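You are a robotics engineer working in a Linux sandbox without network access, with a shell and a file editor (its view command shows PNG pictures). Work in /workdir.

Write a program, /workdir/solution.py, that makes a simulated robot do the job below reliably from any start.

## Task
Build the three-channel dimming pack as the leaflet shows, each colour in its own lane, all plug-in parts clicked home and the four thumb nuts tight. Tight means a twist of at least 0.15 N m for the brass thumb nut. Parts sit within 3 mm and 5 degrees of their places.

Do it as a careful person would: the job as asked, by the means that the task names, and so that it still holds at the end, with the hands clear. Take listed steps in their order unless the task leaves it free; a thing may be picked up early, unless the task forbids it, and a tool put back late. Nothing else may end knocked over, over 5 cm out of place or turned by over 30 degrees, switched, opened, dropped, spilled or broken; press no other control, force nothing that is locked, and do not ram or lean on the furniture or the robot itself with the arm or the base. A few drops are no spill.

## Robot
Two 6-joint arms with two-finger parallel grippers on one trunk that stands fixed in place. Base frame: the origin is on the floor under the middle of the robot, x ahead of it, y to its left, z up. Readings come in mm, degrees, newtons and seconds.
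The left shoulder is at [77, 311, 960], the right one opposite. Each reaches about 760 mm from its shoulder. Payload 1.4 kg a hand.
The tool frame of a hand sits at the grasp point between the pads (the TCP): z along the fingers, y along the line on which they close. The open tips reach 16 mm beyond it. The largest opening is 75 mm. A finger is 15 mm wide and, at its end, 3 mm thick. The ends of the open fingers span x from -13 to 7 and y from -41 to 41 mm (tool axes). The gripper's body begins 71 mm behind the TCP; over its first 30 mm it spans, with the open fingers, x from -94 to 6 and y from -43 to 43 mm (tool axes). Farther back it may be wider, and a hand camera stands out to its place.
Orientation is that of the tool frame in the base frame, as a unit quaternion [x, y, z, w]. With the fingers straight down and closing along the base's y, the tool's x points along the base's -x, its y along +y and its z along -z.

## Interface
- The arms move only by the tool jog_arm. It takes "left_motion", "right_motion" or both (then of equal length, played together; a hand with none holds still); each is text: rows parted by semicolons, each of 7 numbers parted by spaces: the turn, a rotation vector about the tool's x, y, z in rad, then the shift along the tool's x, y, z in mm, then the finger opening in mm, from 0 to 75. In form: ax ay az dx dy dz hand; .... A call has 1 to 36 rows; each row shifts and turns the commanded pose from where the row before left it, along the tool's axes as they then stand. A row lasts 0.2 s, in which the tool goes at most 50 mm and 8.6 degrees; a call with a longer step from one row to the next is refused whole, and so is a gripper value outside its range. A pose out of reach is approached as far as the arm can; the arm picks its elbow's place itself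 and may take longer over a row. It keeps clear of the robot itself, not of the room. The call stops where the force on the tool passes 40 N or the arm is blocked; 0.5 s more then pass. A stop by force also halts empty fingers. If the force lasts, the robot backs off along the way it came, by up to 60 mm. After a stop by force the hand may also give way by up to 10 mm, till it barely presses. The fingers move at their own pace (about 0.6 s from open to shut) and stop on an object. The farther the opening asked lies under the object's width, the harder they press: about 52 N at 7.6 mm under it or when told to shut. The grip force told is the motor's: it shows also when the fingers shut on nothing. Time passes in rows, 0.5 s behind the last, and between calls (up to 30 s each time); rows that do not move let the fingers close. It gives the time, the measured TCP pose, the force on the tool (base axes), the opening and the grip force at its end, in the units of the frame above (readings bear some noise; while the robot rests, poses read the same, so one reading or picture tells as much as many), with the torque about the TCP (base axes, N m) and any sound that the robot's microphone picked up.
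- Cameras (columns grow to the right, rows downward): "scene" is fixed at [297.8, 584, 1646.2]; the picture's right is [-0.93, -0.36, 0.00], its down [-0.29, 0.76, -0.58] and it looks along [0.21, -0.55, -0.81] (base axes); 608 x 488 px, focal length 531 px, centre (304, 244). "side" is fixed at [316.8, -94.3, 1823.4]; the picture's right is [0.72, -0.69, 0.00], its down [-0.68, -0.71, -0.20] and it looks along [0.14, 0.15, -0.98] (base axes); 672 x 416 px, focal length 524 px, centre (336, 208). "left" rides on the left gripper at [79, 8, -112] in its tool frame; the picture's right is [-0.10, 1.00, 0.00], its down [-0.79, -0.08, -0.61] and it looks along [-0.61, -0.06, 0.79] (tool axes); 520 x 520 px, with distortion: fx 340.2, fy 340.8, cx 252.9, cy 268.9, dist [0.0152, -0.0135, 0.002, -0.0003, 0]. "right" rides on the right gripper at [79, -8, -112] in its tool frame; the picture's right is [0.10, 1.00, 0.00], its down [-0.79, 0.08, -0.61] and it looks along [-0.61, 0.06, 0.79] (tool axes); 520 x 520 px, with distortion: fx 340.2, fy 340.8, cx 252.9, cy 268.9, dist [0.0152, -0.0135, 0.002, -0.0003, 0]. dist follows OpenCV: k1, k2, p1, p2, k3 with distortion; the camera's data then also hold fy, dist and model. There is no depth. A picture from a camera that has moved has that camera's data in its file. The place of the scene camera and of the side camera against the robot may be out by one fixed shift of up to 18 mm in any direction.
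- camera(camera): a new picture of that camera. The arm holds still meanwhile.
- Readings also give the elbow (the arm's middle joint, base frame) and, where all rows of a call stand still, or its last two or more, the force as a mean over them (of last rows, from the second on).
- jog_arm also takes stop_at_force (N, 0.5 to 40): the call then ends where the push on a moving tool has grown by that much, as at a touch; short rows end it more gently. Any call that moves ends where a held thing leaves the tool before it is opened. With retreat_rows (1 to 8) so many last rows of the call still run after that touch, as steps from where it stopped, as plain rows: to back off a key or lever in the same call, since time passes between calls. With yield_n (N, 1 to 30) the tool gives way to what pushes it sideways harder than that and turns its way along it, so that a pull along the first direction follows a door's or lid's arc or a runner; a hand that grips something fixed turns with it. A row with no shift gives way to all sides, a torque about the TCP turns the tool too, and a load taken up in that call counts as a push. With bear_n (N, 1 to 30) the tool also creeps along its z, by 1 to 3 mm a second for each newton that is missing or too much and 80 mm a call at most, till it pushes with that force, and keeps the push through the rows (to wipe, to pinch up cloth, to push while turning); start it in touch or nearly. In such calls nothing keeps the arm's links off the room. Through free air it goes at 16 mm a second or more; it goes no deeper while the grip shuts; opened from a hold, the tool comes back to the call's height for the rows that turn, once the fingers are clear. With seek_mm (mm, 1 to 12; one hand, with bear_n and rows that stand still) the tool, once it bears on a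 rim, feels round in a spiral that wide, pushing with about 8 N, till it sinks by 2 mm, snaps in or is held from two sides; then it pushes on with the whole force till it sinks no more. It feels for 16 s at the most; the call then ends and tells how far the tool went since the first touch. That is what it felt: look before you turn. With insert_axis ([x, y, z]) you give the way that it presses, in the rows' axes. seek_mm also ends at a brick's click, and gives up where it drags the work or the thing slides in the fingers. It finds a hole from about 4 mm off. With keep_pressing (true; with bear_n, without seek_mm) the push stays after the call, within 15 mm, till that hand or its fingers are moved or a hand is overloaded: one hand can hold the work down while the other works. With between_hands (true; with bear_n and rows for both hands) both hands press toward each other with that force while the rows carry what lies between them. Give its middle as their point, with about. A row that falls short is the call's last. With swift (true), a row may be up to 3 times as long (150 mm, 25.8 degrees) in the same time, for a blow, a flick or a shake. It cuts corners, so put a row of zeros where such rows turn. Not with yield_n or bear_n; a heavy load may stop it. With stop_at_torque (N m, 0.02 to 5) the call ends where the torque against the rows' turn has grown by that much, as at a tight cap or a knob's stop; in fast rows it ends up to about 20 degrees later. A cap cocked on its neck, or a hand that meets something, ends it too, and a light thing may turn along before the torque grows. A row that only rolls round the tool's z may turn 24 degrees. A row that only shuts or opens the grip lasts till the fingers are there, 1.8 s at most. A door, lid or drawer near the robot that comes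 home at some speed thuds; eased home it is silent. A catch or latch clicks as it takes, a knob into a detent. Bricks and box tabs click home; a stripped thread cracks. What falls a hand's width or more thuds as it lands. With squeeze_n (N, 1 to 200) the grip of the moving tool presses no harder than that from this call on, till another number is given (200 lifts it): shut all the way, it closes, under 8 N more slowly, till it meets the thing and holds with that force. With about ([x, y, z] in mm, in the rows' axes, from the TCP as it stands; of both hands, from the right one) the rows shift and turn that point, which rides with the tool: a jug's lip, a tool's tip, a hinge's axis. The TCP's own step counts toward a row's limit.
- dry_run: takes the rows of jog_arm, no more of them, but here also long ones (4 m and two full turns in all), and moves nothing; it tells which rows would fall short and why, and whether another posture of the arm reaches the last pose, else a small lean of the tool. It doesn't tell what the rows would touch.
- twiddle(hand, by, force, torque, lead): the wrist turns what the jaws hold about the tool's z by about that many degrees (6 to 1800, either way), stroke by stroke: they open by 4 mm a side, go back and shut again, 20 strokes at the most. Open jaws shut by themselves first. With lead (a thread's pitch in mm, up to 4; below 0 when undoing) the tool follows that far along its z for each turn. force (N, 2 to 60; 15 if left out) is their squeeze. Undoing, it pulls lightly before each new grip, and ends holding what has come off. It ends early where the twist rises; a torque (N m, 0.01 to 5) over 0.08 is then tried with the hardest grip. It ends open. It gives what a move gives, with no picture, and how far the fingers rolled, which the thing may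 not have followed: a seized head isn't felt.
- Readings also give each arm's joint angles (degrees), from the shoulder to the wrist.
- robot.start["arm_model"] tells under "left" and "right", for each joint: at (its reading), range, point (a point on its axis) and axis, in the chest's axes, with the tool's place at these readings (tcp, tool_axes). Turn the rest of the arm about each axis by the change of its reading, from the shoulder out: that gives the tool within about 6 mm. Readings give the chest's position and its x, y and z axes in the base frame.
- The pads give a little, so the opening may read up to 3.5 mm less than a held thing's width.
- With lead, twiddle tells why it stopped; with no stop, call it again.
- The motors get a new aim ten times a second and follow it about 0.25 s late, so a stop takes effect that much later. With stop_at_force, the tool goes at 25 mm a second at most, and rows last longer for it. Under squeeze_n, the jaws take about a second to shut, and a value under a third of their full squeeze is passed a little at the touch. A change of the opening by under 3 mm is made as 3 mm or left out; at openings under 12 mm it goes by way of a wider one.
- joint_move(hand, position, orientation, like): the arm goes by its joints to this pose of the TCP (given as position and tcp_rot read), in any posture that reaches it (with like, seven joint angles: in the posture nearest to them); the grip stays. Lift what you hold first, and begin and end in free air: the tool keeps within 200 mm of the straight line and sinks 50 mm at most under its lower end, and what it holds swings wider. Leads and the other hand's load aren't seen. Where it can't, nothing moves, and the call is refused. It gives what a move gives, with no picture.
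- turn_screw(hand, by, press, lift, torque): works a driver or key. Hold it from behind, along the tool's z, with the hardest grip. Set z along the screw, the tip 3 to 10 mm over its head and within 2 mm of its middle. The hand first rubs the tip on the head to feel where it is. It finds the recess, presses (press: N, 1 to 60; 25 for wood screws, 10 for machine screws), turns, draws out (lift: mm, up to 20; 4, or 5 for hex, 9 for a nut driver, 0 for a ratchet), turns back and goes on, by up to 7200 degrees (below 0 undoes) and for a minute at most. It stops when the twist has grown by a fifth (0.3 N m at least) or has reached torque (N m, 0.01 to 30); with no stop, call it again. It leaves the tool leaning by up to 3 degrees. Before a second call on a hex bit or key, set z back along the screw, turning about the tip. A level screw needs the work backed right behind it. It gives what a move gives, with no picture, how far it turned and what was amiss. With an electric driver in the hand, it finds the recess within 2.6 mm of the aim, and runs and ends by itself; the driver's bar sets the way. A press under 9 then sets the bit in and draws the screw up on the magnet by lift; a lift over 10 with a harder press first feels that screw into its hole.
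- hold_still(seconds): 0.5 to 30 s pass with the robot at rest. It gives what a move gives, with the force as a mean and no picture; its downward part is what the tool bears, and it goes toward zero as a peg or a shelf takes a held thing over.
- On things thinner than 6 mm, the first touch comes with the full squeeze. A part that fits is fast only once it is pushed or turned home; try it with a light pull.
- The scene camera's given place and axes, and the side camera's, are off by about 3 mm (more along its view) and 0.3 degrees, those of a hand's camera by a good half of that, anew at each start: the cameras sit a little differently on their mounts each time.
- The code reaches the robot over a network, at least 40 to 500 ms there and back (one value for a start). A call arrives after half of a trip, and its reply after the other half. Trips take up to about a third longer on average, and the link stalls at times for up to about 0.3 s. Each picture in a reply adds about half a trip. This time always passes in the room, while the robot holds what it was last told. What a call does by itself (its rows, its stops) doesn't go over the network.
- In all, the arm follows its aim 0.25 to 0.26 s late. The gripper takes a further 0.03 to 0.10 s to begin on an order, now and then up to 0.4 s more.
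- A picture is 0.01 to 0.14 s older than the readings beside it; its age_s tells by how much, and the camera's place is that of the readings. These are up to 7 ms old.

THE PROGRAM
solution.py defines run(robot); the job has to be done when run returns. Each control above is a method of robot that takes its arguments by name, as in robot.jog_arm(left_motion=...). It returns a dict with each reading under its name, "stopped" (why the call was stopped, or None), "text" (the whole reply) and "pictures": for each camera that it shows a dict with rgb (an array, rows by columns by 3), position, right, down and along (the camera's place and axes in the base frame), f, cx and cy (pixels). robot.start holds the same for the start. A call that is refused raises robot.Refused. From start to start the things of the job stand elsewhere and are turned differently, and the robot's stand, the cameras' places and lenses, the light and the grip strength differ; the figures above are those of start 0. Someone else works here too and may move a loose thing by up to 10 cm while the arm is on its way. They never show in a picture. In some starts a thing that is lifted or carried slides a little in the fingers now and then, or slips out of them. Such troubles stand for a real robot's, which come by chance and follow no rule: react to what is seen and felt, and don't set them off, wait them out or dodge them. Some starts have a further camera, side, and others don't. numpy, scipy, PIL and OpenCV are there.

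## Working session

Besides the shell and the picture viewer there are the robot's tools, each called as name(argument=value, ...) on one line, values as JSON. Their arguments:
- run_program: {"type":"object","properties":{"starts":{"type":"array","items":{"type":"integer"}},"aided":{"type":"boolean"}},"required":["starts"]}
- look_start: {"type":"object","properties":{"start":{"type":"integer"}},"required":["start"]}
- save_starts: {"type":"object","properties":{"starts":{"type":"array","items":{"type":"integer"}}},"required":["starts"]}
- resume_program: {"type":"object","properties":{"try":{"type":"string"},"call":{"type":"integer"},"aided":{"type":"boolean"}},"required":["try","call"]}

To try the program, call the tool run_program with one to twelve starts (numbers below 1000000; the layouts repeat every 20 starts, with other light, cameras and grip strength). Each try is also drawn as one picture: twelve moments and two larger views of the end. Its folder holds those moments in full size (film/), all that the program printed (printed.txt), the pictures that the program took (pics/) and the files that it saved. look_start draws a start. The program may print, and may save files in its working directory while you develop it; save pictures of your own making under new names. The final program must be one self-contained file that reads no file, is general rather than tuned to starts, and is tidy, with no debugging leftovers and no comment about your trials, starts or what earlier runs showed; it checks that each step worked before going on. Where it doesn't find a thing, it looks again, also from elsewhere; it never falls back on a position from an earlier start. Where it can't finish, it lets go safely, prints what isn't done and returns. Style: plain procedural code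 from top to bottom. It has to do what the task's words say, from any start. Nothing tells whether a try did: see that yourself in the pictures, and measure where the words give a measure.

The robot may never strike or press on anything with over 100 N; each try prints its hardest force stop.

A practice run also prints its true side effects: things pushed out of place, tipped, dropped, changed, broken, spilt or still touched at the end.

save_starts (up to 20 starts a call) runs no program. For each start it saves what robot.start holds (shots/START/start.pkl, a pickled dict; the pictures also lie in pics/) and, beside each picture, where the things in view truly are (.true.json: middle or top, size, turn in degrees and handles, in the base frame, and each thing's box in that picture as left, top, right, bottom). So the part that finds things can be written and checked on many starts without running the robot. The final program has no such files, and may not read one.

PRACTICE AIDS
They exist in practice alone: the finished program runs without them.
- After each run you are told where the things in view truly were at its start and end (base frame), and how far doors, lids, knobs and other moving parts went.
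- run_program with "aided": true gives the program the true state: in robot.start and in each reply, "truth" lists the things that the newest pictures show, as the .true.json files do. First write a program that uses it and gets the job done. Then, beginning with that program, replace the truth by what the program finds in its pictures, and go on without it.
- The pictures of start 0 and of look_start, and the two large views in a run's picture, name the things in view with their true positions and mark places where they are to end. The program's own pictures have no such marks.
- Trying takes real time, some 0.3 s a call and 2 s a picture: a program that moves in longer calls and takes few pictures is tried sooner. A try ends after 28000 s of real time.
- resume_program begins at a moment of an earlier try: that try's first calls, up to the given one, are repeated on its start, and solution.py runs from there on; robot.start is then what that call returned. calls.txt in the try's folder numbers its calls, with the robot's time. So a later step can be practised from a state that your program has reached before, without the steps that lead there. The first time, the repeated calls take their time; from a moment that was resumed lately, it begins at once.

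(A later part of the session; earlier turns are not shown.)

```bash
cd /workdir; cat src/80_plug* src/84_plate* src/86_nuts* src/88_case*
```

```text
# ---------------------------------------------------------------------------------------------------- plugging in

MOUTHS = dict(outlet=6.8, fuse=6.8, dimmer=6.8, lens=POST, knob=15.)


def snapped():
    return 'snap' in state['sounds'] or 'click' in state['sounds']


def rock(hand, point, force):
    """Bears down lightly and twists to and fro, so that a part finds its way past the chamfers."""
    joints, start = read_joints(hand), state[hand]['aim']
    push = deflection(hand, -UP, point)
    twist = np.linalg.solve(arm_jacobian(hand, joints, point), np.r_[0, 0, 0, 0, 0, DEG])
    loads = [(.3, 0), (.6, 0), (1, 1.5), (1, 3), (1, 0), (1, -3), (1, -1.5), (1, 2), (1, -1), (1, 0), (.5, 0)]
    play(hand, [start + share * force * push + angle * twist for share, angle in loads])


def press(hand, point, force):
    """Pushes straight down at a point and eases off again. Tells whether something has snapped home."""
    arm, push = state[hand], deflection(hand, -UP, point)
    rest = read_joints(hand) + arm['droop']
    full = rest + force * push
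    play(hand, np.vstack([paced(hand, [arm['aim'], full], .6), full, paced(hand, [full, rest + 2 * push], .8)]))
    #D log('    press %.0f'%force,'J2 %.1f'%(force*push[1]/DEG),state['sounds'].strip())
    return snapped()


def press_home(hand, point, again):
    """Presses harder and harder, as far as the arm can keep it up; when it is done again, briefly beyond that."""
    most = min(38., 11.3 * DEG / abs(deflection(hand, -UP, point)[1]))
    #D if not again: return any(press(hand, point, force) for force in [*np.arange(12,most-1,4),most])
    return any(press(hand, point, share * most) for share in ((1, 1.2, 1.4) if again else (.6, .8, 1)))


def relax(hand):
    """Takes the load off the arm, so that it stays where it is when the fingers open."""
    play(hand, paced(hand, [state[hand]['aim'], read_joints(hand) + state[hand]['droop']], .4))


def plug_in(plan):
    """Lowers the held part into its seat and presses it until it snaps home."""
    hand, seat = plan['hand'], inverse(state['case']) @ plan['seat']
    part = state[hand]['held']
    mouth, presses = MOUTHS[part['kind']], 0
    seen, bias = line_up(hand, seat, mouth + 3.5)
    state['sounds'] = ''
    for attempt in range(8):
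        if not state[hand]['anchored']:
            travel(hand, raised(seen, mouth + 3.5 + RUN_UP) @ inverse(part['grip']))
        come_down(hand, raised(seen, mouth + 3.5) @ inverse(part['grip']), bias, 9.)
        rock(hand, seen[:3, 3], 5.)
        if not snapped():
            seen, off = sight_seat(hand, seat)
            #D log('  LANDED',part['kind'],off/U6)
            if off[2] < mouth - .5 or attempt % 2 and np.linalg.norm(off[:2]) < 2:
                press_home(hand, seen[:3, 3], presses > 0)
                presses += 1
            bias[:2] -= .6 * np.clip(off[:2], -3, 3)
        if snapped():
            #D log('  HOME',part['kind'],sight_seat(hand, seat)[1]/U6)
            relax(hand)
            part['fitted'] = True
            return let_go(hand, state['case'] @ seat, 7)
        if presses == 3:
            break
    raise Trouble(f'the {part["kind"]} did not go home')


# ---------------------------------------------------------------------------------------------------- the face plate

HANDLE_SPAN, HANDLE_BAR = 68., 25.


def plate_grasp(plate, *poses):
    """The best grasp across both handles that works with the plate at each of the poses."""
    tilts = np.arange(-20, 46, 3) * DEG
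    grasps = frame([4, 0, HANDLE_BAR - 2], tool_turn(0., tilts)) @ frame(-PINCH)
    maps = [height_map(obstacles([plate]) + [(PLATE['solids'], pose)], 1) for pose in poses]
    scores = {hand: sum(ease(hand, pose @ grasps, 75., tops) for pose, tops in zip(poses, maps)) for hand in HANDS}
    hand = max(HANDS, key=lambda hand: scores[hand].max())
    if scores[hand].max() < NO / 2:
        raise Trouble('the plate is out of reach')
    return dict(hand=hand, turned=np.eye(4), grasp=grasps[scores[hand].argmax()], width=HANDLE_SPAN)


def stir(hand, point, force, radius):
    """Bears down lightly and circles, with a twist to and fro, so that pegs find their holes."""
    joints, arm = read_joints(hand), state[hand]
    rest = joints + arm['droop'] + deflection(hand, -force * UP, point)
    phase = np.arange(1, 33) * 2 * math.pi / 9
    swell = radius * np.sin(np.arange(1, 33) * math.pi / 32) ** .7
    steps = np.column_stack([swell * np.cos(phase), swell * np.sin(phase), np.zeros((32, 3)), swell * np.sin(phase * 1.62) * .3 * DEG])
    play(hand, np.vstack([(arm['aim'] + rest) / 2, rest + steps @ np.linalg.inv(arm_jacobian(hand, joints, point)).T]))


def fit_plate():
    """Lowers the plate over the dimmers' shafts and the studs."""
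    if not parts_of('plate'):
        search()
    if not parts_of('plate'):
        raise Trouble('the plate was not found')
    plate = parts_of('plate')[0]
    plan = plate_grasp(plate, plate['pose'], state['case'] @ PLATE_SEAT)
    hand = plan['hand']
    take_turn(hand)
    travel(hand, raised(state['case'] @ PLATE_SEAT @ plan['grasp'], 25.), 75.)
    see_case(look(hand))
    pick(plate, plan)
    seen, bias = line_up(hand, PLATE_SEAT, 24.)
    come_down(hand, raised(seen, 24.) @ inverse(plate['grip']), bias, 20.)
    for radius in (3, 3, 5, 5, 7, 7, 9, 9, 11):
        off = step_between(seen, tool_pose(hand) @ plate['grip'])
        #D log('  PLATE',off/U6,reading(hand,'wrist_force')); look(hand)
        if off[2] < 2.5:
            break
        stir(hand, seen[:3, 3], 3., radius)
    else:
        raise Trouble('the plate did not go down')
    press(hand, seen[:3, 3], 8.)
    relax(hand)
    #D log('  PLATE END',step_between(seen, tool_pose(hand) @ plate['grip'])/U6)
    plate['fitted'] = True
    let_go(hand, state['case'] @ PLATE_SEAT, 9)
    see_case(look(hand))


# ---------------------------------------------------------------------------------------------------- the thumb nuts

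THREAD, FREE_TURNS, PINCH_OVER_NUT, NUT_OPENING = 6.1, 5.8, 3., 36.
YAW_STEP, STROKE_STEPS, SHORT_STEPS = 5 * DEG, 30, 12
RUNNING, TIGHT = .14, .32


def turned_round(pose, point, angles):
    """The pose, turned about the vertical through a point."""
    return frame(point, about(2, angles)) @ frame(-point) @ pose


def longest_stroke(hand, pose, point):
    """Tool poses through the best clockwise stroke that the arm can make by turning a pose round a point."""
    poses = turned_round(pose, point, -np.arange(72 + STROKE_STEPS) * YAW_STEP)
    able = np.minimum(joint_slack(hand, poses), joint_slack(hand, raised(poses, APPROACH))) > 4
    crooks = np.minimum(arm_joints(hand, poses)[:, 2], 0)
    runs = [(j - i + 4 * crooks[i:j].min(), i, j) for i in range(72) for j in range(i + 7, i + STROKE_STEPS + 2) if able[i:j].all()]
    _, first, last = max(runs, default=(0, 0, 0))
    return poses[first:last]


def nut_stroke(hand, point):
    """The stroke round a nut on its stud. Far from the shoulder a leaning tool gets farther round."""
    grasps = frame(point + PINCH_OVER_NUT * UP, tool_turn(0., np.array([0, 7, 14, 21]) * DEG)) @ frame(-PINCH)
    return max((longest_stroke(hand, grasp, point) for grasp in grasps), key=len)


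def swing(hand, poses, gap, load=0., **options):
    """Sets the fingers, then takes the tool briskly through poses, bearing down by a load."""
    joints = readings_for(hand, poses)
    drag = FRICTION * np.clip(np.gradient(joints, axis=0) / (.1 * DEG), -1, 1)
    aims = joints + state[hand]['droop'] + drag + deflection(hand, -load * UP, poses[0, :3, 3])
    rows = np.vstack([state[hand]['aim'], paced(hand, np.vstack([state[hand]['aim'], aims]), 1.7)])
    return play(hand, rows, [gap] * len(rows), swift=True, **options)


def start_nut(plan):
    """Sets the held nut on its stud and gives it its first turn."""
    hand = plan['hand']
    nut, stroke = state[hand]['held'], longest_stroke(hand, plan['seat'] @ plan['grasp'], plan['seat'][:3, 3])
    if not len(stroke):
        raise Trouble('the nut cannot be turned with this grip')
    seat, angles = inverse(state['case']) @ stroke[0] @ inverse(plan['grasp']), -np.arange(len(stroke)) * YAW_STEP
    seen, bias = line_up(hand, seat, THREAD + 4.5)
    for _ in range(6):
        come_down(hand, raised(seen, THREAD + 4.5) @ inverse(nut['grip']), bias, 7.)
        rock(hand, seen[:3, 3], 3.)
        seen, off = sight_seat(hand, seat)
        #D log('  NUT LANDED',off/U6,'stroke',len(stroke))
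        if np.linalg.norm(off[:2]) > 1.8:
            bias[:2] -= .6 * np.clip(off[:2], -3, 3)
            continue
        swing(hand, turned_round(tool_pose(hand), (tool_pose(hand) @ nut['grip'])[:3, 3], angles), 0., 3.)
        off = sight_seat(hand, seat)[1]
        #D log('  NUT TURNED',off/U6)
        del state[hand]['held'], nut['grip']
        nut.update(pose=state['case'] @ seat, fitted=True, hand=hand, turns=-angles[-1] / (2 * math.pi))
        state['parts'].append(nut)
        return set_gap(hand, NUT_OPENING)
    raise Trouble('the nut could not be set on its stud')


def see_nut(hand, nut, seat):
    """Makes sure that a nut is still on its stud. Gives the seat as this view places it."""
    view = look(hand)
    seen = see_case(view) @ seat
    pose = refit(view, nut, raised(seen, max(THREAD - nut['turns'], 0)), spread((.7, .7, 2), 1))
    #D log('  nut turns %.2f'%nut['turns'],pose is not None and step_between(seen,pose)[:3])
    if pose is None:
        forget(nut)
        raise Trouble('the nut is not on its stud')
    return seen


def tighten(hand, point):
    """Twists a nut with the full grip, little by little. Tells whether it has become tight."""
    arm, firm = state[hand], 0
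    if set_gap(hand, 0., squeeze_n=FULL_GRIP) < KINDS['nut']['size'][0] - 4.5:
        raise Trouble('the fingers missed the nut')
    for _ in range(12):
        ahead = readings_for(hand, turned_round(tool_pose(hand), point, -1.5 * DEG))
        drag = FRICTION * np.sign(ahead - read_joints(hand))
        aim = ahead + arm['droop'] + drag + deflection(hand, -3 * UP, point, -1400 * TIGHT * UP)
        play(hand, [(arm['aim'] + aim) / 2, aim, aim])
        #D log('    twist',reading(hand,'torque'),'J6 %.1f'%(read_joints(hand)[5]/DEG))
        firm += reading(hand, 'torque')[2] >= TIGHT
        if reading(hand, 'torque')[2] < RUNNING:
            return False
        if firm == 2:
            break
    relax(hand)
    return firm == 2


def run_down(nut, seat):
    """Turns a started nut down stroke by stroke, and then tight.

    Long strokes with a light grip do the free turns. Near the seat each stroke is short and follows a try to tighten.
    """
    hand, seen, bias = nut['hand'], state['case'] @ seat, np.zeros(3)
    stroke = frame(-seen[:3, 3]) @ nut_stroke(hand, seen[:3, 3])
    steps = len(stroke) - 1
    for count in range(70 * (steps > 0)):
        poses = frame(seen[:3, 3] + max(THREAD - 3 - nut['turns'], 0) * UP) @ stroke
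        if not state[hand]['anchored'] or np.linalg.norm(tool_pose(hand)[:3, 3] - poses[0, :3, 3]) > 15:
            take_turn(hand)
            travel(hand, poses[steps], NUT_OPENING)
        if not swing(hand, frame(bias) @ poses[steps::-1], NUT_OPENING):
            raise Trouble('the hand could not turn round the nut')
        bias = np.clip(bias + .5 * step_between(tool_pose(hand), poses[0])[:3], -5, 5)
        if count % 3 == 0:
            seen = see_nut(hand, nut, seat)
        left = round((FREE_TURNS - nut['turns']) * 2 * math.pi / YAW_STEP)
        if left < 6 and tighten(hand, seen[:3, 3]):
            nut['tight'] = True
            set_gap(hand, NUT_OPENING)
            return rise(hand)
        steps = min(max(left, SHORT_STEPS), len(stroke) - 1)
        if not swing(hand, poses[:steps + 1], 0., 2., squeeze_n=LIGHT_GRIP):
            set_gap(hand, NUT_OPENING)
            nut['turns'] = max(nut['turns'], FREE_TURNS)
        #D log('    end',step_between(tool_pose(hand),poses[steps])[:3],reading(hand,'torque'),reading(hand,'finger_gap'))
        nut['turns'] += steps * YAW_STEP / (2 * math.pi)
    raise Trouble('the nut did not get tight')


# ---------------------------------------------------------------------------------------------------- moving the case

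WORKING_X, LONGEST_PULL, HOOK_DEPTH, HOOK_ROOM = 410., 140., 15., 6.


def refind_case():
    """Looks for the case where it was last seen, and wherever else a view suggests."""
    last = state['case']
    for hand in sorted(HANDS, key=lambda hand: hand != nearer_hand(last[:3, 3])):
        for angles, distance in (((0, 15), 290), ((45, 25), 340), ((-45, 25), 400)):
            for view in close_views(hand, last[:3, 3], [angles], distance):
                guesses = [guess @ inverse(PLATE_SEAT) for guess in guess_plate(view)] if fitted_at(PLATE_SEAT) else guess_case(view)
                for guess in (last, *guesses):
                    move_case(guess)
                    try:
                        return see_case(view)
                    except Trouble:
                        move_case(last)
    raise Trouble('the case was not found again')


def clear_the_way(distance):
    """Moves aside whatever lies where the case is to be drawn."""
    lane = [([block(distance + 30, 266, -TABLE_DROP, 0, -distance / 2 - 66)], state['case'])]
    state['reserved'] = lane
    for _ in range(14):
        if len(state['parts']) < state['counted']:
            search()
        tops = height_map(lane, 0)
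        in_the_way = [part for part in loose(state['parts']) if part['kind'] != 'plate'
                      and clearance(tops, part['pose'], part['shape']['corners']) < 100]
        if not in_the_way:
            return
        if not any(move_aside(part) for part in sorted(in_the_way, key=lambda part: -part['pose'][2, 3])):
            break
    raise Trouble('the way for the case could not be cleared')


def drag(hand, goal):
    """Takes the tool to a goal in short steps, leaning into the way as hard as the sliding case needs."""
    arm, start, force = state[hand], tool_pose(hand), 3.
    whole = step_between(start, goal)
    length, way, done = np.linalg.norm(whole[:3]), unit(whole[:3] * [1, 1, 0]), 0.
    while done < length - 2 and force < 26:
        wanted = min(done + 16, length + 4)
        ahead = nudged(start, whole * wanted / length)
        aim = readings_for(hand, ahead) + arm['droop'] + deflection(hand, force * way, ahead[:3, 3])
        if not play(hand, paced(hand, [arm['aim'], aim], .3)):
            break
        done, before = step_between(start, tool_pose(hand))[:3] @ way, done
        force += .12 * (wanted - done) + (done - before < 2)
        #D log('    drag %.0f of %.0f F %.1f'%(done,length,force),step_between(ahead,tool_pose(hand))/U6)
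    relax(hand)


def draw_case_near():
    """Hooks the open fingers behind the near wall and draws the case to where the arms can press firmly."""
    drawn = -carry(inverse(state['station']), [state['case'][:3, 3]])[0, 0]
    distance = min(state['case'][0, 3] - WORKING_X, LONGEST_PULL - drawn)
    if distance < 15:
        return
    clear_the_way(distance)
    refind_case()
    tilts = np.arange(0, 41, 3) * DEG
    hooks = frame([[HOOK_ROOM - 63.3 + HOOK_DEPTH * math.tan(tilt), 0, RIM - HOOK_DEPTH] for tilt in tilts], tool_turn(0., tilts))
    hooks = hooks @ frame([-FINGER_EDGE, 0, -FINGER[0, 0]])
    start, end = state['case'], state['case'] @ frame([-distance, 0, 0])
    scores = {hand: ease(hand, start @ hooks, 75., height_map(obstacles(), 1)) + ease(hand, end @ hooks, 75., None) for hand in HANDS}
    hand = max(HANDS, key=lambda hand: scores[hand].max())
    if scores[hand].max() < NO / 2:
        raise Trouble('the case is out of reach')
    hook = hooks[scores[hand].argmax()]
    #D log('hook',hand,tiltyaw(start@hook),distance)
    take_turn(hand)
    travel(hand, raised(start @ hook, APPROACH), 75.)
    creep(hand, start @ hook, 1.2)
    drag(hand, end @ frame([-HOOK_ROOM, 0, 0]) @ hook)
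    move_case(tool_pose(hand) @ inverse(hook) @ frame([HOOK_ROOM, 0, 0]))
    follow(hand, straight(hand, tool_pose(hand), state['case'] @ hook), .3)
    rise(hand)
    state['reserved'] = []
    refind_case()
    #D log('DRAWN',step_between(end,state['case'])/U6)
    if np.linalg.norm(step_between(end, state['case'])[:3]) > 20:
        raise Trouble('the case did not follow')


def put_case_back():
    """Takes the finished pack by its handles and slides it to where the case stood."""
    if np.linalg.norm(step_between(state['case'], state['station'])[:3]) < 30:
        return
    refind_case()
    plan = plate_grasp(fitted_at(PLATE_SEAT), state['case'] @ PLATE_SEAT, state['station'] @ PLATE_SEAT)
    hand, grasp = plan['hand'], PLATE_SEAT @ plan['grasp']
    take_turn(hand)
    travel(hand, raised(state['case'] @ grasp, APPROACH), 75.)
    creep(hand, raised(see_case(look(hand)) @ grasp, APPROACH), 1.5)
    creep(hand, state['case'] @ grasp, 1.)
    if abs(set_gap(hand, 0.) - HANDLE_SPAN) > 4:
        raise Trouble('the fingers missed the handles')
    drag(hand, state['station'] @ grasp)
    move_case(tool_pose(hand) @ inverse(grasp))
    set_gap(hand, 75.)
    rise(hand)
    refind_case()
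    #D log('BACK',step_between(state['station'],state['case'])/U6)
    if np.linalg.norm(step_between(state['case'], state['station'])[:3]) > 30:
        raise Trouble('the pack did not follow')
```

```bash
cd /workdir; cat src/90_job*; cat dev/hooks.py dev/x6.py dev/build.py dev/sub.py
```

```text
# ---------------------------------------------------------------------------------------------------- the job

def move_aside(part):
    """Moves a part to a free place. Tells whether anything has changed."""
    known = part.get('examined')
    part = look_closely(part)
    plan = part and plan_aside(part)
    #D log('aside',plan and (plan['hand'],plan['width'],'%.1f'%plan['score'],tiltyaw(part['pose']@plan['turned']@plan['grasp']),tiltyaw(plan['release']@plan['grasp']),carry(inverse(state['station']),[plan['rest'][:3,3]])[0]))
    if plan:
        pick(part, plan)
        set_down(plan)
    return bool(plan) or not known


def neighbours(part, within):
    """Loose parts that lie close to a part, the nearest first."""
    distances = [(np.linalg.norm((other['pose'] - part['pose'])[:2, 3]), k) for k, other in enumerate(state['parts'])
                 if other is not part and other['kind'] != 'plate' and not other.get('fitted')]
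    return [state['parts'][k] for distance, k in sorted(distances) if distance < within]


def covering(part):
    return [other for other in neighbours(part, 26) if other['pose'][2, 3] > part['pose'][2, 3] + 8]


def fetch(name, colour, seat):
    """Takes up a part in a grip with which it can be fitted, after regrasps if need be. Gives the plan for that."""
    for _ in range(12):
        if not loose(parts_of(name, colour)) or len(state['parts']) < state['counted']:
            search()
        goal = state['case'] @ seat
        choices = sorted(loose(parts_of(name, colour)), key=lambda part: (
            part.get('blocked', 0), bool(covering(part)), not part.get('staged'), np.linalg.norm((part['pose'] - goal)[:3, 3])))
        if not choices:
            raise Trouble(f'no {colour} {name} was found')
        part = look_closely(choices[0])
        if not part or part['kind'] != name or any(move_aside(other) for other in covering(part)):
            continue
        plan = plan_move(part, goal)
        #D log('plan',brief(part),plan and (plan['hand'],float(plan['width']),'%.1f'%plan['score'],tiltyaw(part['pose']@plan['turned']@plan['grasp']),tiltyaw(plan.get('seat',plan.get('release'))@plan['grasp']),'seat' in plan))
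        if not plan:
            part['blocked'] = part.get('blocked', 0) + 1
            if not any(move_aside(other) for other in [part, *neighbours(part, 75)][::-1 if part['blocked'] > 1 else 1]):
                part['examined'] = False
                break
            continue
        pick(part, plan)
        if 'seat' in plan:
            return plan
        set_down(plan)
    raise Trouble(f'no {colour} {name} could be taken up')


def fit_part(name, colour, seat):
    if name == 'plate' and not fitted_at(seat):
        fit_plate()
    elif not fitted_at(seat):
        (start_nut if name == 'nut' else plug_in)(fetch(name, colour, seat))
    if name == 'nut' and not fitted_at(seat).get('tight'):
        run_down(fitted_at(seat), seat)


def leaflet():
    """The parts in the leaflet's order, each with its colour and its seat on the case."""
    lanes, top = list(zip(LANES, LANE_COLOURS)), RIM + 3
    modules = [(name, colour if name == 'dimmer' else KINDS[name]['colours'][0], frame([x, y, KINDS[name]['size'][2] / 2]))
               for name, (x, *_) in SOCKETS.items() for y, colour in lanes]
    nuts = [('nut', 'yellow', frame([x, y, top + 8.5])) for x, y in STUDS]
    lenses = [('lens', colour, frame([SOCKETS['fuse'][0], y, top + 4])) for y, colour in lanes]
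    knobs = [('knob', colour, frame([SOCKETS['dimmer'][0], y, top + 10])) for y, colour in lanes]
    return [*modules, ('plate', 'black', PLATE_SEAT), *nuts, *lenses, *knobs]


def free_hands():
    """Puts back what a hand still holds, opens the fingers and lifts the hands clear."""
    for hand in HANDS:
        part, gap = state[hand].get('held'), reading(hand, 'finger_gap')
        if part and abs(gap - part['gap']) < 3 and part['kind'] != 'plate':
            set_down(dict(hand=hand, release=part['pose'], rest=part['pose']))
        elif part and abs(gap - part['gap']) < 3:
            travel(hand, raised(part['pose'] @ inverse(part['grip']), 14))
            creep(hand, part['pose'] @ inverse(part['grip']), 1.5)
            let_go(hand, part['pose'], OPENING)
        state[hand].pop('held', None)
        set_gap(hand, reading(hand, 'finger_gap') + OPENING, squeeze_n=FULL_GRIP)
        rise(hand)


def persist(step, *arguments):
    """Carries out a step; after trouble it frees the hands, gets its bearings and tries again."""
    for state['setbacks'] in range(7):
        try:
            if state['setbacks']:
                free_hands()
                refind_case()
            return step(*arguments)
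        except (Trouble, state['robot'].Refused) as trouble:
            print(f'Trouble: {trouble}')
            #D log('TROUBLE',trouble); checkpoint('trouble')
    raise Trouble('too many setbacks')


def run(robot):
    state.clear()
    try:
        begin(robot)
        persist(search)
        persist(draw_case_near)
        for step in leaflet():
            persist(fit_part, *step)
        persist(put_case_back)
    except (Trouble, robot.Refused) as trouble:
        print(f'Stopped: {trouble}')
    free_hands()
    for hand in HANDS:
        park(hand)
import pickle, os, sys, time, traceback
np.set_printoptions(precision=2,suppress=True,linewidth=220)
U6=np.array([1,1,1,DEG,DEG,DEG])
START=int(os.getcwd().split('start')[-1].split('_')[0]) if 'start' in os.getcwd() else 0
DBG=dict(n=0,tag='',calls=0)
class Counting:
    def __init__(s,robot): s.r=robot; s.start=robot.start; s.Refused=robot.Refused
    def __getattr__(s,name):
        f=getattr(s.r,name)
        def g(*a,**k):
            DBG['calls']+=1; r=f(*a,**k)
            if name!='camera':
                t=r['text']; snd=[l for l in t.split('\n') if any(w in l.lower() for w in ('sound','heard','click','thud','crack','microphone'))]
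                if snd or r['stopped']: log('  !!',name,r['stopped'],snd)
            return r
        return g
def look(camera):
    r=state['robot'].camera(camera=camera); state['sounds']+=r['text'].partition('heard:')[2]; p=r['pictures'][camera]; v=make_view(p,camera if camera in HANDS else None); DBG['n']+=1; v['n']=DBG['n']
    q=dict(p); q['rgb']=cv2.imencode('.png',p['rgb'])[1]
    slim=lambda x:x and {k:w for k,w in x.items() if k!='shape'}
    extra=dict(parts=[slim(x) for x in state['parts']],held=slim(state[camera].get('held')),grey=state[camera].get('grey'),doubt=state.get('doubt'),numbers=state['numbers']) if v['hand'] else None
    pickle.dump(dict(p=q,hand=v['hand'],gap=v.get('gap'),joints=v.get('joints'),tag=DBG['tag'],extra=extra,terms=state[camera]['terms'] if v['hand'] else None,mount=state[camera]['mount'] if v['hand'] else None,case=state.get('case'),clock=state['reply']['clock']),open(f"v{DBG['n']:04d}.pkl",'wb'))
    return v
def shape_of(part): return PLATE if part['kind']=='plate' else KINDS[part['kind']]['shape']
def checkpoint(name=''):
    S={k:v for k,v in state.items() if k!='robot' and not isinstance(k,tuple)}; S['reply']={k:v for k,v in state['reply'].items() if k!='pictures'}
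    pickle.dump((S,dict(DBG)),open(f"ck{DBG['calls']}.pkl",'wb')); log('CK',DBG['calls'],name)
def resume(robot):
    """True if the try is a resumed one; the state is then loaded."""
    if robot.start.get('clock',1)==0: return False
    run,call=open('/workdir/tmp/resume.txt').read().split()
    S,D=pickle.load(open(f'/workdir/runs/{run}/ck{call}.pkl','rb')); state.clear(); state.update(S); DBG.update(D); state['robot']=robot
    for p in state['parts']+[state[h]['held'] for h in HANDS if state[h].get('held')]: p['shape']=shape_of(p)
    return True
_log=open('log.txt','a',buffering=1)
def log(*a): print(f"[{state['reply'].get('clock',0):.0f} c{DBG['calls']} v{DBG['n']}]",*a,file=_log)
def tiltyaw(T): return 't%.0f y%.0f'%(math.asin(np.clip(T[2,0],-1,1))/DEG*-1, math.atan2(-T[0,1],T[1,1])/DEG)
def brief(p): return f"{p['colour']} {p['kind']} {carry(inverse(state['case']),[p['pose'][:3,3]])[0].round(1)} tilt {math.acos(np.clip(p['pose'][2,2],-1,1))/DEG:.0f}"+''.join(f' {k} {p[k]:.2f}' for k in ('score','lead','marks','sunk') if k in p)
_resume=resume
def resume(robot):
    ok=_resume(robot)
    if ok: state.setdefault('station',state['case']); state.setdefault('sounds','')
    return ok
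def run(robot):
    robot=Counting(robot)
    try:
        if not resume(robot):
            DBG['tag']='cal'; begin(robot); log('case',state['numbers'][42:],'start',START); checkpoint('calibrated')
        else:
            free_hands()
        DBG['tag']='work'
        if not state['counted']: persist(search); checkpoint('surveyed')
        if not any(p.get('fitted') for p in state['parts']): persist(draw_case_near); checkpoint('drawn')
        for step in leaflet():
            c=DBG['calls']; persist(fit_part,*step)
            if DBG['calls']>c: checkpoint('FITTED %s %s'%step[:2])
        persist(put_case_back); log('ALL DONE')
    except (Trouble,robot.Refused) as e: log('STOPPED',e)
    except Exception: log('CRASH',traceback.format_exc()); checkpoint('crash'); return
    free_hands()
    for hand in HANDS: park(hand)
"""build.py [extra files]: with extra files, lines starting with '#D ' become live debugging code; without, they are dropped."""
import glob,sys,re
def source(): return ''.join(open(f).read() for f in sorted(glob.glob('/workdir/src/[0-9]*.py')))
if __name__=='__main__':
    s=source()
    s=re.sub(r'(?m)^(\s*?)#D ',r'\1',s) if sys.argv[1:] else re.sub(r'(?m)^ *#D .*\n','',s)
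    for f in sys.argv[1:]: s+='\n\n'+open(f).read()
    open('/workdir/solution.py','w').write(s.rstrip('\n')+'\n'); print(s.count('\n'),'lines')
def sub(f,a,b):
    f=f if '/' in f else __import__('glob').glob(f'/workdir/src/{f}_*.py')[0]
    s=open(f).read(); assert s.count(a)==1,(f,a,s.count(a)); open(f,'w').write(s.replace(a,b))
```

```bash
cd /workdir; ls runs | tail -8; grep -v "refit\|creep\|line_up\|found\|case match\|twist\|  end \|drag " runs/035_start22/log.txt | cut -c1-190 | head -230
```

```text
030_start13
031_start13
032_start13
033_start21
033_start22
034_start22
035_start21
035_start22
[79 c50 v23] case [ 539.41 -143.68   -0.01] start 22
[79 c50 v23] CK 50 calibrated
[152 c93 v44] CK 93 surveyed
[177 c100 v47]   examined green dimmer [-156.6   11.     6.4] tilt 90 score 0.78 lead 0.34 marks 0.54 sunk -1.92 3 views
[177 c100 v47] aside ('left', np.float64(36.0), '2.3', 't50 y-90', 't-34 y40', array([-144. ,  210. ,    2.3]))
[201 c113 v48]     shut 35.0 for 36.0 58.6
[227 c127 v53]   examined yellow fuse [-126.5   71.4   -2.7] tilt 90 score 0.69 lead 0.15 marks 0.00 sunk -1.79 3 views
[227 c127 v53] aside ('right', np.float64(24.0), '0.2', 't-26 y90', 't52 y20', array([-92.  , 238.  ,   1.35]))
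[238 c134 v54]     shut 23.0 for 24.0 58.3
[269 c151 v59]   examined yellow fuse [-61.3 144.9  -3.7] tilt 89 score 0.76 lead 0.22 marks 0.00 sunk 0.30 3 views
[269 c151 v59] aside ('left', np.float64(24.0), '0.2', 't11 y-4', 't10 y60', array([-66. , 294. ,  -3.7]))
[280 c158 v60]     shut 23.0 for 24.0 58.4
[297 c168 v63] hook right t-0 y-0 129.40927456709437
[328 c188 v64] DRAWN [ 4.82 -0.78  0.    0.    0.   -1.77]
[328 c188 v64] CK 188 drawn
[341 c195 v67]   examined white outlet [120.7 181.1   6.3] tilt 0 score 0.92 lead 0.16 marks 0.98 sunk 0.45 3 views
[341 c195 v67] plan white outlet [120.7 181.1   6.3] tilt 0 score 0.92 lead 0.16 marks 0.98 sunk 0.45 ('right', 34.0, '0.8', 't28 y49', 't28 y-2', True)
[359 c204 v68]     shut 33.2 for 34.0 57.9
[376 c214 v72]   LANDED outlet [-0.51 -0.26  4.82 -0.01 -0.14  0.33]
[379 c215 v72]     press 12 J2 4.0 
[382 c216 v72]     press 16 J2 5.3 
[384 c217 v72]     press 20 J2 6.6 
[384 c218 v72]   !! jog_arm None ['heard: snap']
[388 c218 v72]     press 24 J2 7.9 snap
[388 c219 v73]   HOME outlet [-0.29 -0.24  0.84  0.12  0.71  0.02]
[393 c222 v73] CK 222 FITTED outlet white
[406 c229 v76]   examined white outlet [186.7 180.    6.1] tilt 0 score 0.72 lead 0.13 marks 0.97 sunk 1.04 3 views
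[406 c229 v76] plan white outlet [186.7 180.    6.1] tilt 0 score 0.72 lead 0.13 marks 0.97 sunk 1.04 ('left', 28.0, '3.0', 't36 y-49', 't36 y-50', False)
[420 c238 v77]     shut 27.0 for 28.0 57.8
[446 c253 v82]   examined white outlet [109.   45.4   8.6] tilt 0 score 0.75 lead 0.15 marks 0.98 sunk -3.85 3 views
[446 c253 v82] plan white outlet [109.   45.4   8.6] tilt 0 score 0.75 lead 0.15 marks 0.98 sunk -3.85 ('right', 28.0, '1.8', 't8 y-50', 't8 y88', True)
[460 c261 v83]     shut 27.0 for 28.0 58.0
[479 c271 v87]   LANDED outlet [ 0.09 -0.56  5.01 -0.09 -0.14 -0.27]
[481 c272 v87]     press 12 J2 3.7 
[483 c273 v87]     press 16 J2 4.9 
[486 c274 v87]     press 20 J2 6.2 
[486 c275 v87]   !! jog_arm None ['heard: snap']
[488 c275 v87]     press 24 J2 7.4 snap
[488 c276 v88]   HOME outlet [ 0.1  -0.37  1.1  -0.45 -0.2   0.01]
[493 c279 v88] CK 279 FITTED outlet white
[508 c286 v91]   examined white outlet [134.9 321.2   5.6] tilt 0 score 0.92 lead 0.15 marks 0.98 sunk 2.31 3 views
[508 c286 v91] plan white outlet [134.9 321.2   5.6] tilt 0 score 0.92 lead 0.15 marks 0.98 sunk 2.31 ('left', 28.0, '3.5', 't4 y96', 't4 y-90', False)
[519 c293 v92]     shut 27.2 for 28.0 57.7
[544 c308 v97]   examined white outlet [  1.3 153.6   7. ] tilt 0 score 0.89 lead 0.15 marks 0.98 sunk -0.78 3 views
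[544 c308 v97] plan white outlet [  1.3 153.6   7. ] tilt 0 score 0.89 lead 0.15 marks 0.98 sunk -0.78 ('right', 28.0, '1.8', 't8 y90', 't8 y88', True)
[561 c317 v98]     shut 27.0 for 28.0 58.2
[577 c327 v102]   LANDED outlet [ 0.11 -0.76  5.04 -0.21 -0.2   0.03]
[580 c328 v102]     press 12 J2 3.5 
[582 c329 v102]     press 16 J2 4.7 
[584 c330 v102]     press 20 J2 5.8 
[584 c331 v102]   !! jog_arm None ['heard: snap']
[587 c331 v102]     press 24 J2 7.0 snap
[587 c332 v103]   HOME outlet [ 0.09 -0.87  1.53  1.93 -0.17  0.09]
[592 c335 v103] CK 335 FITTED outlet white
[606 c342 v106]   examined yellow fuse [ 16.1 236.7   0.8] tilt 0 score 0.85 lead 0.12 marks 0.98 sunk 1.33 3 views
[606 c342 v106] plan yellow fuse [ 16.1 236.7   0.8] tilt 0 score 0.85 lead 0.12 marks 0.98 sunk 1.33 ('right', 12.0, '0.5', 't-8 y-70', 't-8 y88', True)
[628 c355 v107]     shut 11.0 for 12.0 57.6
[647 c365 v111]   LANDED fuse [ 0.15 -0.55  5.93 -0.58 -0.32  0.  ]
[649 c366 v111]     press 12 J2 3.6 
[652 c367 v111]     press 16 J2 4.9 
[654 c368 v111]     press 20 J2 6.1 
[656 c369 v111]     press 24 J2 7.3 
[659 c370 v111]     press 28 J2 8.5 
[662 c371 v111]     press 32 J2 9.7 
[665 c372 v111]     press 36 J2 10.9 
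[669 c373 v111]     press 37 J2 11.3 
[674 c376 v112]   LANDED fuse [ 0.16 -0.78  3.44 -0.5  -0.28  0.  ]
[678 c377 v112]     press 37 J2 11.3 
[678 c378 v112]   !! jog_arm stopped in row 8 (right hand): the force on the tool passed its limit at 42 N (the readings are from after the stop); the commanded pose is now the measured one 
[680 c378 v112]     press 45 J2 13.6 
[680 c379 v112]   !! jog_arm stopped in row 7 (right hand): the force on the tool passed its limit at 46 N (the readings are from after the stop); the commanded pose is now the measured one 
[682 c379 v112]     press 52 J2 15.8 
[693 c385 v113]   LANDED fuse [ 5.29  2.37  8.13  0.39 -0.88 -0.73]
[699 c388 v114]   LANDED fuse [ 3.36  1.07  7.92  0.37 -1.53 -0.2 ]
[706 c391 v115]   LANDED fuse [ 0.08 -0.56  6.14  0.   -0.74 -0.03]
[709 c392 v115]     press 37 J2 11.3 
[709 c393 v115]   !! jog_arm stopped in row 8 (right hand): the force on the tool passed its limit at 42 N (the readings are from after the stop); the commanded pose is now the measured one 
[712 c393 v115]     press 45 J2 13.6 
[712 c394 v115]   !! jog_arm stopped in row 7 (right hand): the force on the tool passed its limit at 48 N (the readings are from after the stop); the commanded pose is now the measured one 
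[714 c394 v115]     press 52 J2 15.8 
[714 c394 v115] TROUBLE the fuse did not go home
[714 c394 v115] CK 394 trouble
[753 c417 v120]   examined yellow fuse [ 22.6 236.7   0.9] tilt 0 score 0.87 lead 0.12 marks 0.98 sunk 1.04 3 views
[753 c417 v120] plan yellow fuse [ 22.6 236.7   0.9] tilt 0 score 0.87 lead 0.12 marks 0.98 sunk 1.04 ('right', 12.0, '0.6', 't-8 y-70', 't-8 y89', True)
[775 c431 v121]     shut 11.0 for 12.0 57.7
[798 c443 v126]   LANDED fuse [ 0.14 -0.45  5.28 -0.32 -0.3  -0.04]
[800 c444 v126]     press 12 J2 3.6 
[802 c445 v126]     press 16 J2 4.8 
[805 c446 v126]     press 20 J2 6.0 
[805 c447 v126]   !! jog_arm None ['heard: snap']
[807 c447 v126]     press 24 J2 7.3 snap
stops so far: 4, the hardest at 48 N
[807 c448 v127]   HOME fuse [ 0.26 -0.57  0.79 -0.33  0.21 -0.55]
[812 c451 v127] CK 451 FITTED fuse yellow
[826 c458 v130]   examined yellow fuse [ 56.9 294.1  -4.1] tilt 90 score 0.87 lead 0.24 marks 0.61 sunk 1.06 3 views
[826 c458 v130] plan yellow fuse [ 56.9 294.1  -4.1] tilt 90 score 0.87 lead 0.24 marks 0.61 sunk 1.06 ('left', 24.0, '0.0', 't-30 y59', 't54 y-80', False)
[835 c463 v131]     shut 23.0 for 24.0 58.1
[866 c480 v136]   examined yellow fuse [115.   -9.8   3. ] tilt 1 score 0.82 lead 0.13 marks 0.98 sunk -2.96 3 views
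[866 c480 v136] plan yellow fuse [115.   -9.8   3. ] tilt 1 score 0.82 lead 0.13 marks 0.98 sunk -2.96 ('right', 24.0, '0.8', 't8 y100', 't8 y-1', True)
[880 c490 v137]     shut 23.0 for 24.0 58.3
[901 c502 v142]   LANDED fuse [ 2.02 -0.06  1.35  0.12  0.05 -0.22]
[904 c503 v142]     press 12 J2 3.4 
[906 c504 v142]     press 16 J2 4.5 
[908 c505 v142]     press 20 J2 5.6 
[911 c506 v142]     press 24 J2 6.8 
[914 c507 v142]     press 28 J2 7.9 
[916 c508 v142]     press 32 J2 9.0 
[919 c509 v142]     press 36 J2 10.1 
[923 c510 v142]     press 38 J2 10.7 
[928 c513 v143]   LANDED fuse [ 1.98 -0.09  1.23  0.02 -0.34 -0.38]
[932 c514 v143]     press 38 J2 10.7 
[932 c515 v143]   !! jog_arm stopped in row 8 (right hand): the force on the tool passed its limit at 40 N (the readings are from after the stop); the commanded pose is now the measured one 
[935 c515 v143]     press 46 J2 12.9 
[935 c516 v143]   !! jog_arm stopped in row 7 (right hand): the force on the tool passed its limit at 45 N (the readings are from after the stop); the commanded pose is now the measured one 
[937 c516 v143]     press 53 J2 15.0 
[946 c522 v144]   LANDED fuse [ 1.94 -0.05  1.55  0.15 -0.75 -0.1 ]
[950 c523 v144]     press 38 J2 10.7 
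[950 c524 v144]   !! jog_arm stopped in row 9 (right hand): the force on the tool passed its limit at 40 N (the readings are from after the stop); the commanded pose is now the measured one 
[953 c524 v144]     press 46 J2 12.8 
[953 c525 v144]   !! jog_arm stopped in row 7 (right hand): the force on the tool passed its limit at 45 N (the readings are from after the stop); the commanded pose is now the measured one 
[955 c525 v144]     press 53 J2 15.0 
[955 c525 v144] TROUBLE the fuse did not go home
[955 c525 v144] CK 525 trouble
[987 c545 v149]   examined yellow fuse [114.2  -7.9   1.6] tilt 0 score 0.81 lead 0.13 marks 0.98 sunk -0.26 3 views
[987 c545 v149] plan yellow fuse [114.2  -7.9   1.6] tilt 0 score 0.81 lead 0.13 marks 0.98 sunk -0.26 ('right', 12.0, '0.9', 't4 y10', 't4 y89', True)
[998 c552 v150]     shut 11.0 for 12.0 57.8
[1015 c562 v154]   LANDED fuse [ 0.09 -0.03  3.01 -0.42 -0.14 -0.02]
[1018 c563 v154]     press 12 J2 3.4 
[1018 c564 v154]   !! jog_arm None ['heard: snap']
[1020 c564 v154]     press 16 J2 4.5 snap
stops so far: 8, the hardest at 48 N
[1020 c565 v155]   HOME fuse [ 0.05 -0.25 -0.06 -0.46 -0.48  0.03]
[1025 c568 v155] CK 568 FITTED fuse yellow
[1039 c575 v158]   examined yellow fuse [106.5 298.7  -4.5] tilt 89 score 0.81 lead 0.24 marks 0.00 sunk 2.30 3 views
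[1039 c575 v158] plan yellow fuse [106.5 298.7  -4.5] tilt 89 score 0.81 lead 0.24 marks 0.00 sunk 2.30 ('left', 24.0, '0.3', 't3 y-4', 't2 y80', False)
[1052 c583 v159]     shut 23.0 for 24.0 58.2
[1076 c597 v164]   examined yellow fuse [107.6 294.2  -4.5] tilt 90 score 1.00 lead 0.31 marks 0.93 sunk 1.80 3 views
[1076 c597 v164] plan yellow fuse [107.6 294.2  -4.5] tilt 90 score 1.00 lead 0.31 marks 0.93 sunk 1.80 ('left', 24.0, '0.1', 't-34 y78', 't53 y-80', False)
[1089 c605 v165]     shut 23.2 for 24.0 57.8
[1120 c621 v170]   examined yellow fuse [112.2 -10.7   3.1] tilt 1 score 0.78 lead 0.13 marks 0.97 sunk -3.26 3 views
[1120 c621 v170] plan yellow fuse [112.2 -10.7   3.1] tilt 1 score 0.78 lead 0.13 marks 0.97 sunk -3.26 ('right', 12.0, '0.8', 't4 y11', 't4 y89', True)
[1132 c629 v171]     shut 11.0 for 12.0 58.5
[1150 c639 v175]   LANDED fuse [ 0.11  0.09  4.   -0.56 -0.13  0.22]
[1152 c640 v175]     press 12 J2 3.2 
[1155 c641 v175]     press 16 J2 4.2 
[1157 c642 v175]     press 20 J2 5.3 
[1157 c643 v175]   !! jog_arm None ['heard: snap']
[1159 c643 v175]     press 24 J2 6.3 snap
stops so far: 8, the hardest at 48 N
[1159 c644 v176]   HOME fuse [ 0.08 -0.29  0.14 -0.15 -0.28  0.19]
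[1164 c647 v176] CK 647 FITTED fuse yellow
[1179 c654 v179]   examined red dimmer [ 63.1 190.3   5. ] tilt 90 score 0.81 lead 0.15 marks 0.90 sunk 0.84 3 views
[1179 c654 v179] plan red dimmer [ 63.1 190.3   5. ] tilt 90 score 0.81 lead 0.15 marks 0.90 sunk 0.84 ('right', 36.0, '2.4', 't50 y-17', 't-34 y-80', False)
[1199 c665 v180]     shut 35.2 for 36.0 57.8
[1222 c679 v185]   examined red dimmer [113.1  66.8   3.5] tilt 0 score 0.85 lead 0.39 marks 0.68 sunk -2.21 3 views
[1222 c679 v185] plan red dimmer [113.1  66.8   3.5] tilt 0 score 0.85 lead 0.39 marks 0.68 sunk -2.21 ('right', 36.0, '1.7', 't-0 y-80', 't-0 y-1', True)
[1243 c691 v186]     shut 35.0 for 36.0 57.2
[1260 c701 v190]   LANDED dimmer [-0.33 -0.    4.57 -0.35  0.33  0.07]
[1262 c702 v190]     press 12 J2 3.4 
[1265 c703 v190]     press 16 J2 4.5 
[1267 c704 v190]     press 20 J2 5.6 
[1267 c705 v190]   !! jog_arm None ['heard: snap']
[1269 c705 v190]     press 24 J2 6.8 snap
stops so far: 8, the hardest at 48 N
[1269 c706 v191]   HOME dimmer [-0.35 -0.1   0.39 -0.35  0.13  0.16]
[1274 c709 v191] CK 709 FITTED dimmer red
[1288 c716 v194]   examined green dimmer [-23.3 193.7  10.2] tilt 67 score -0.85 lead 0.01 marks 0.00 sunk 10.73 3 views
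[1375 c766 v218]   examined green dimmer [ -4.1 163.2   1.8] tilt 0 score 0.76 lead 0.37 marks 0.08 sunk 1.21 3 views
[1375 c766 v218] plan green dimmer [ -4.1 163.2   1.8] tilt 0 score 0.76 lead 0.37 marks 0.08 sunk 1.21 ('right', 30.0, '1.7', 't0 y-52', 't-0 y89', True)
[1389 c773 v219]     shut 29.0 for 30.0 58.1
[1412 c785 v224]   LANDED dimmer [ 0.02 -0.37  3.94 -0.43 -0.18 -0.2 ]
[1414 c786 v224]     press 12 J2 3.1 
[1416 c787 v224]     press 16 J2 4.1 
[1418 c788 v224]     press 20 J2 5.1 
[1418 c789 v224]   !! jog_arm None ['heard: snap']
[1421 c789 v224]     press 24 J2 6.1 snap
stops so far: 8, the hardest at 48 N
[1421 c790 v225]   HOME dimmer [ 0.06 -0.42 -0.03 -0.39 -0.07 -0.36]
[1426 c793 v225] CK 793 FITTED dimmer green
[1440 c800 v228]   examined blue dimmer [ -4.7 382.9   0.7] tilt 95 score 0.49 lead 0.30 marks 0.00 sunk 1.21 3 views
[1440 c800 v228] plan blue dimmer [ -4.7 382.9   0.7] tilt 95 score 0.49 lead 0.30 marks 0.00 sunk 1.21 ('left', 36.0, '0.2', 't-25 y12', 't56 y-60', False)
[1456 c810 v229]     shut 31.0 for 36.0 57.7
[1456 c810 v229] TROUBLE the fingers missed the dimmer
[1456 c810 v229] CK 810 trouble
[1552 c866 v254]   examined blue dimmer [-11.9 391.   -3.6] tilt 90 score 0.56 lead 0.29 marks 0.00 sunk 2.38 3 views
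[1552 c866 v254] plan blue dimmer [-11.9 391.   -3.6] tilt 90 score 0.56 lead 0.29 marks 0.00 sunk 2.38 ('left', 30.0, '0.3', 't-22 y3', 't56 y30', False)
[1564 c873 v255]     shut 29.0 for 30.0 57.8
[1586 c886 v260]   examined blue dimmer [-24.6 239.9   2. ] tilt 1 score 0.82 lead 0.46 marks 0.76 sunk 0.98 3 views
[1586 c886 v260] plan blue dimmer [-24.6 239.9   2. ] tilt 1 score 0.82 lead 0.46 marks 0.76 sunk 0.98 ('right', 36.0, '1.7', 't-4 y-61', 't-4 y-1', True)
[1602 c895 v261]     shut 35.0 for 36.0 57.8
[1619 c905 v265]   LANDED dimmer [-0.09 -0.17  4.03 -0.05 -0.23  0.02]
[1622 c906 v265]     press 12 J2 2.9 
[1623 c907 v265]     press 16 J2 3.8 
[1623 c908 v265]   !! jog_arm None ['heard: snap']
[1625 c908 v265]     press 20 J2 4.8 snap
stops so far: 8, the hardest at 48 N
[1625 c909 v266]   HOME dimmer [-0.19 -0.16  0.29  0.03 -0.22 -0.02]
[1630 c912 v266] CK 912 FITTED dimmer blue
[1646 c924 v268]     shut 68.2 for 68.0 57.5
[1660 c932 v271]   PLATE [-0.6  -0.03  3.24 -0.09 -0.03 -0.08] [-1.0, 0.5, -0.8]
[1668 c934 v272]   PLATE [-1.02 -0.15  0.32  0.13 -0.47  0.12] [1.2, 1.3, 0.0]
[1670 c936 v273]     press 8 J2 2.2 snap
stops so far: 8, the hardest at 48 N
[1672 c937 v273]   PLATE END [-0.34 -1.14  0.68  0.24 -1.41  0.1 ]
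[1674 c940 v274] CK 940 FITTED plate black
[1689 c947 v277]   examined yellow nut [-58.1 163.6  -0.8] tilt 0 score 0.72 lead 0.37 marks 0.95 sunk -0.37 3 views
[1689 c947 v277] plan yellow nut [-58.1 163.6  -0.8] tilt 0 score 0.72 lead 0.37 marks 0.95 sunk -0.37 ('right', 24.0, '1.7', 't-0 y111', 't-0 y95', True)
[1708 c957 v278]     shut 22.5 for 24.0 57.7
[1736 c973 v285]   NUT LANDED [-2.2  -1.11  5.38  0.21  0.36 -0.16] stroke 15
[1743 c976 v286]   NUT LANDED [-1.34 -0.7   5.56  0.35 -0.13 -0.13] stroke 15
[1746 c978 v287]   NUT TURNED [  1.03   0.77   4.4   -0.11   0.4  -69.9 ]
[1751 c981 v288]   nut turns 0.19 [0.72 0.4  5.73]
[1777 c988 v289]   nut turns 1.44 [0.73 0.03 4.83]
[1803 c995 v290]   nut turns 2.69 [0.79 0.46 2.8 ]
[1828 c1002 v291]   nut turns 3.94 [0.89 0.77 1.24]
[1854 c1009 v292]   nut turns 5.19 [0.74 0.48 0.58]
[1877 c1018 v293]   nut turns 5.97 [ 1.3   1.09 -1.42]
[1896 c1030 v293] CK 1030 FITTED nut yellow
[1910 c1037 v296]   examined yellow nut [-91.3 262.7 -10.5] tilt 35 score 0.63 lead 0.30 marks 0.95 sunk 0.99 3 views
[1910 c1037 v296] plan yellow nut [-91.3 262.7 -10.5] tilt 35 score 0.63 lead 0.30 marks 0.95 sunk 0.99 ('right', 24.0, '1.1', 't-15 y161', 't20 y12', True)
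[1931 c1047 v297]     shut 22.2 for 24.0 57.8
[1951 c1059 v302]   NUT LANDED [ 1.07  0.67  5.71 -0.94  0.33 -0.3 ] stroke 31
[1956 c1061 v303]   NUT TURNED [   0.47    1.09    5.44   -0.46    2.31 -150.89]
[1962 c1064 v304]   nut turns 0.42 [0.25 0.43 5.38]
[1987 c1071 v305]   nut turns 1.67 [0.73 0.76 3.24]
[2014 c1078 v306]   nut turns 2.92 [0.25 0.45 2.77]
[2040 c1085 v307]   nut turns 4.17 [0.82 0.73 0.78]
[2066 c1092 v308]   nut turns 5.42 [ 1.06  0.94 -1.04]
[2096 c1107 v309]   nut turns 6.14 [ 0.73  0.58 -0.8 ]
[2108 c1115 v309] CK 1115 FITTED nut yellow
```

```bash
cd /workdir; ls dev | tr '\n' ' '; du -sh runs tmp shots; df -h /workdir | tail -1
```

```text
__pycache__ build.py cal0.py ck.py close.sh draw.py env.py fing.py geo1.py geo2.py hooks.py kin.py lib0.py lst.py mont.py plot.py sfm.py sheet.py show.py sub.py t1.py t10.py t11.py t12.py t13.py t14.py t15.py t16.py t17.py t18.py t19.py t2.py t20.py t21.py t22.py t23.py t24.py t25.py t26.py t27.py t28.py t29.py t3.py t30.py t31.py t32.py t33.py t34.py t35.py t36.py t37.py t4.py t5.py t6.py t7.py t8.py t9.py tcase.py tclose.py tfind.py tflow.py tmat.py tparts.py tplan.py tplate.py tune.py vis0.py x1.py x2.py x3.py x4.py x5.py x6.py x7.py 2.6G	runs
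29M	tmp
97M	shots
/dev/vda        252G  4.2G   78G   6% /
```

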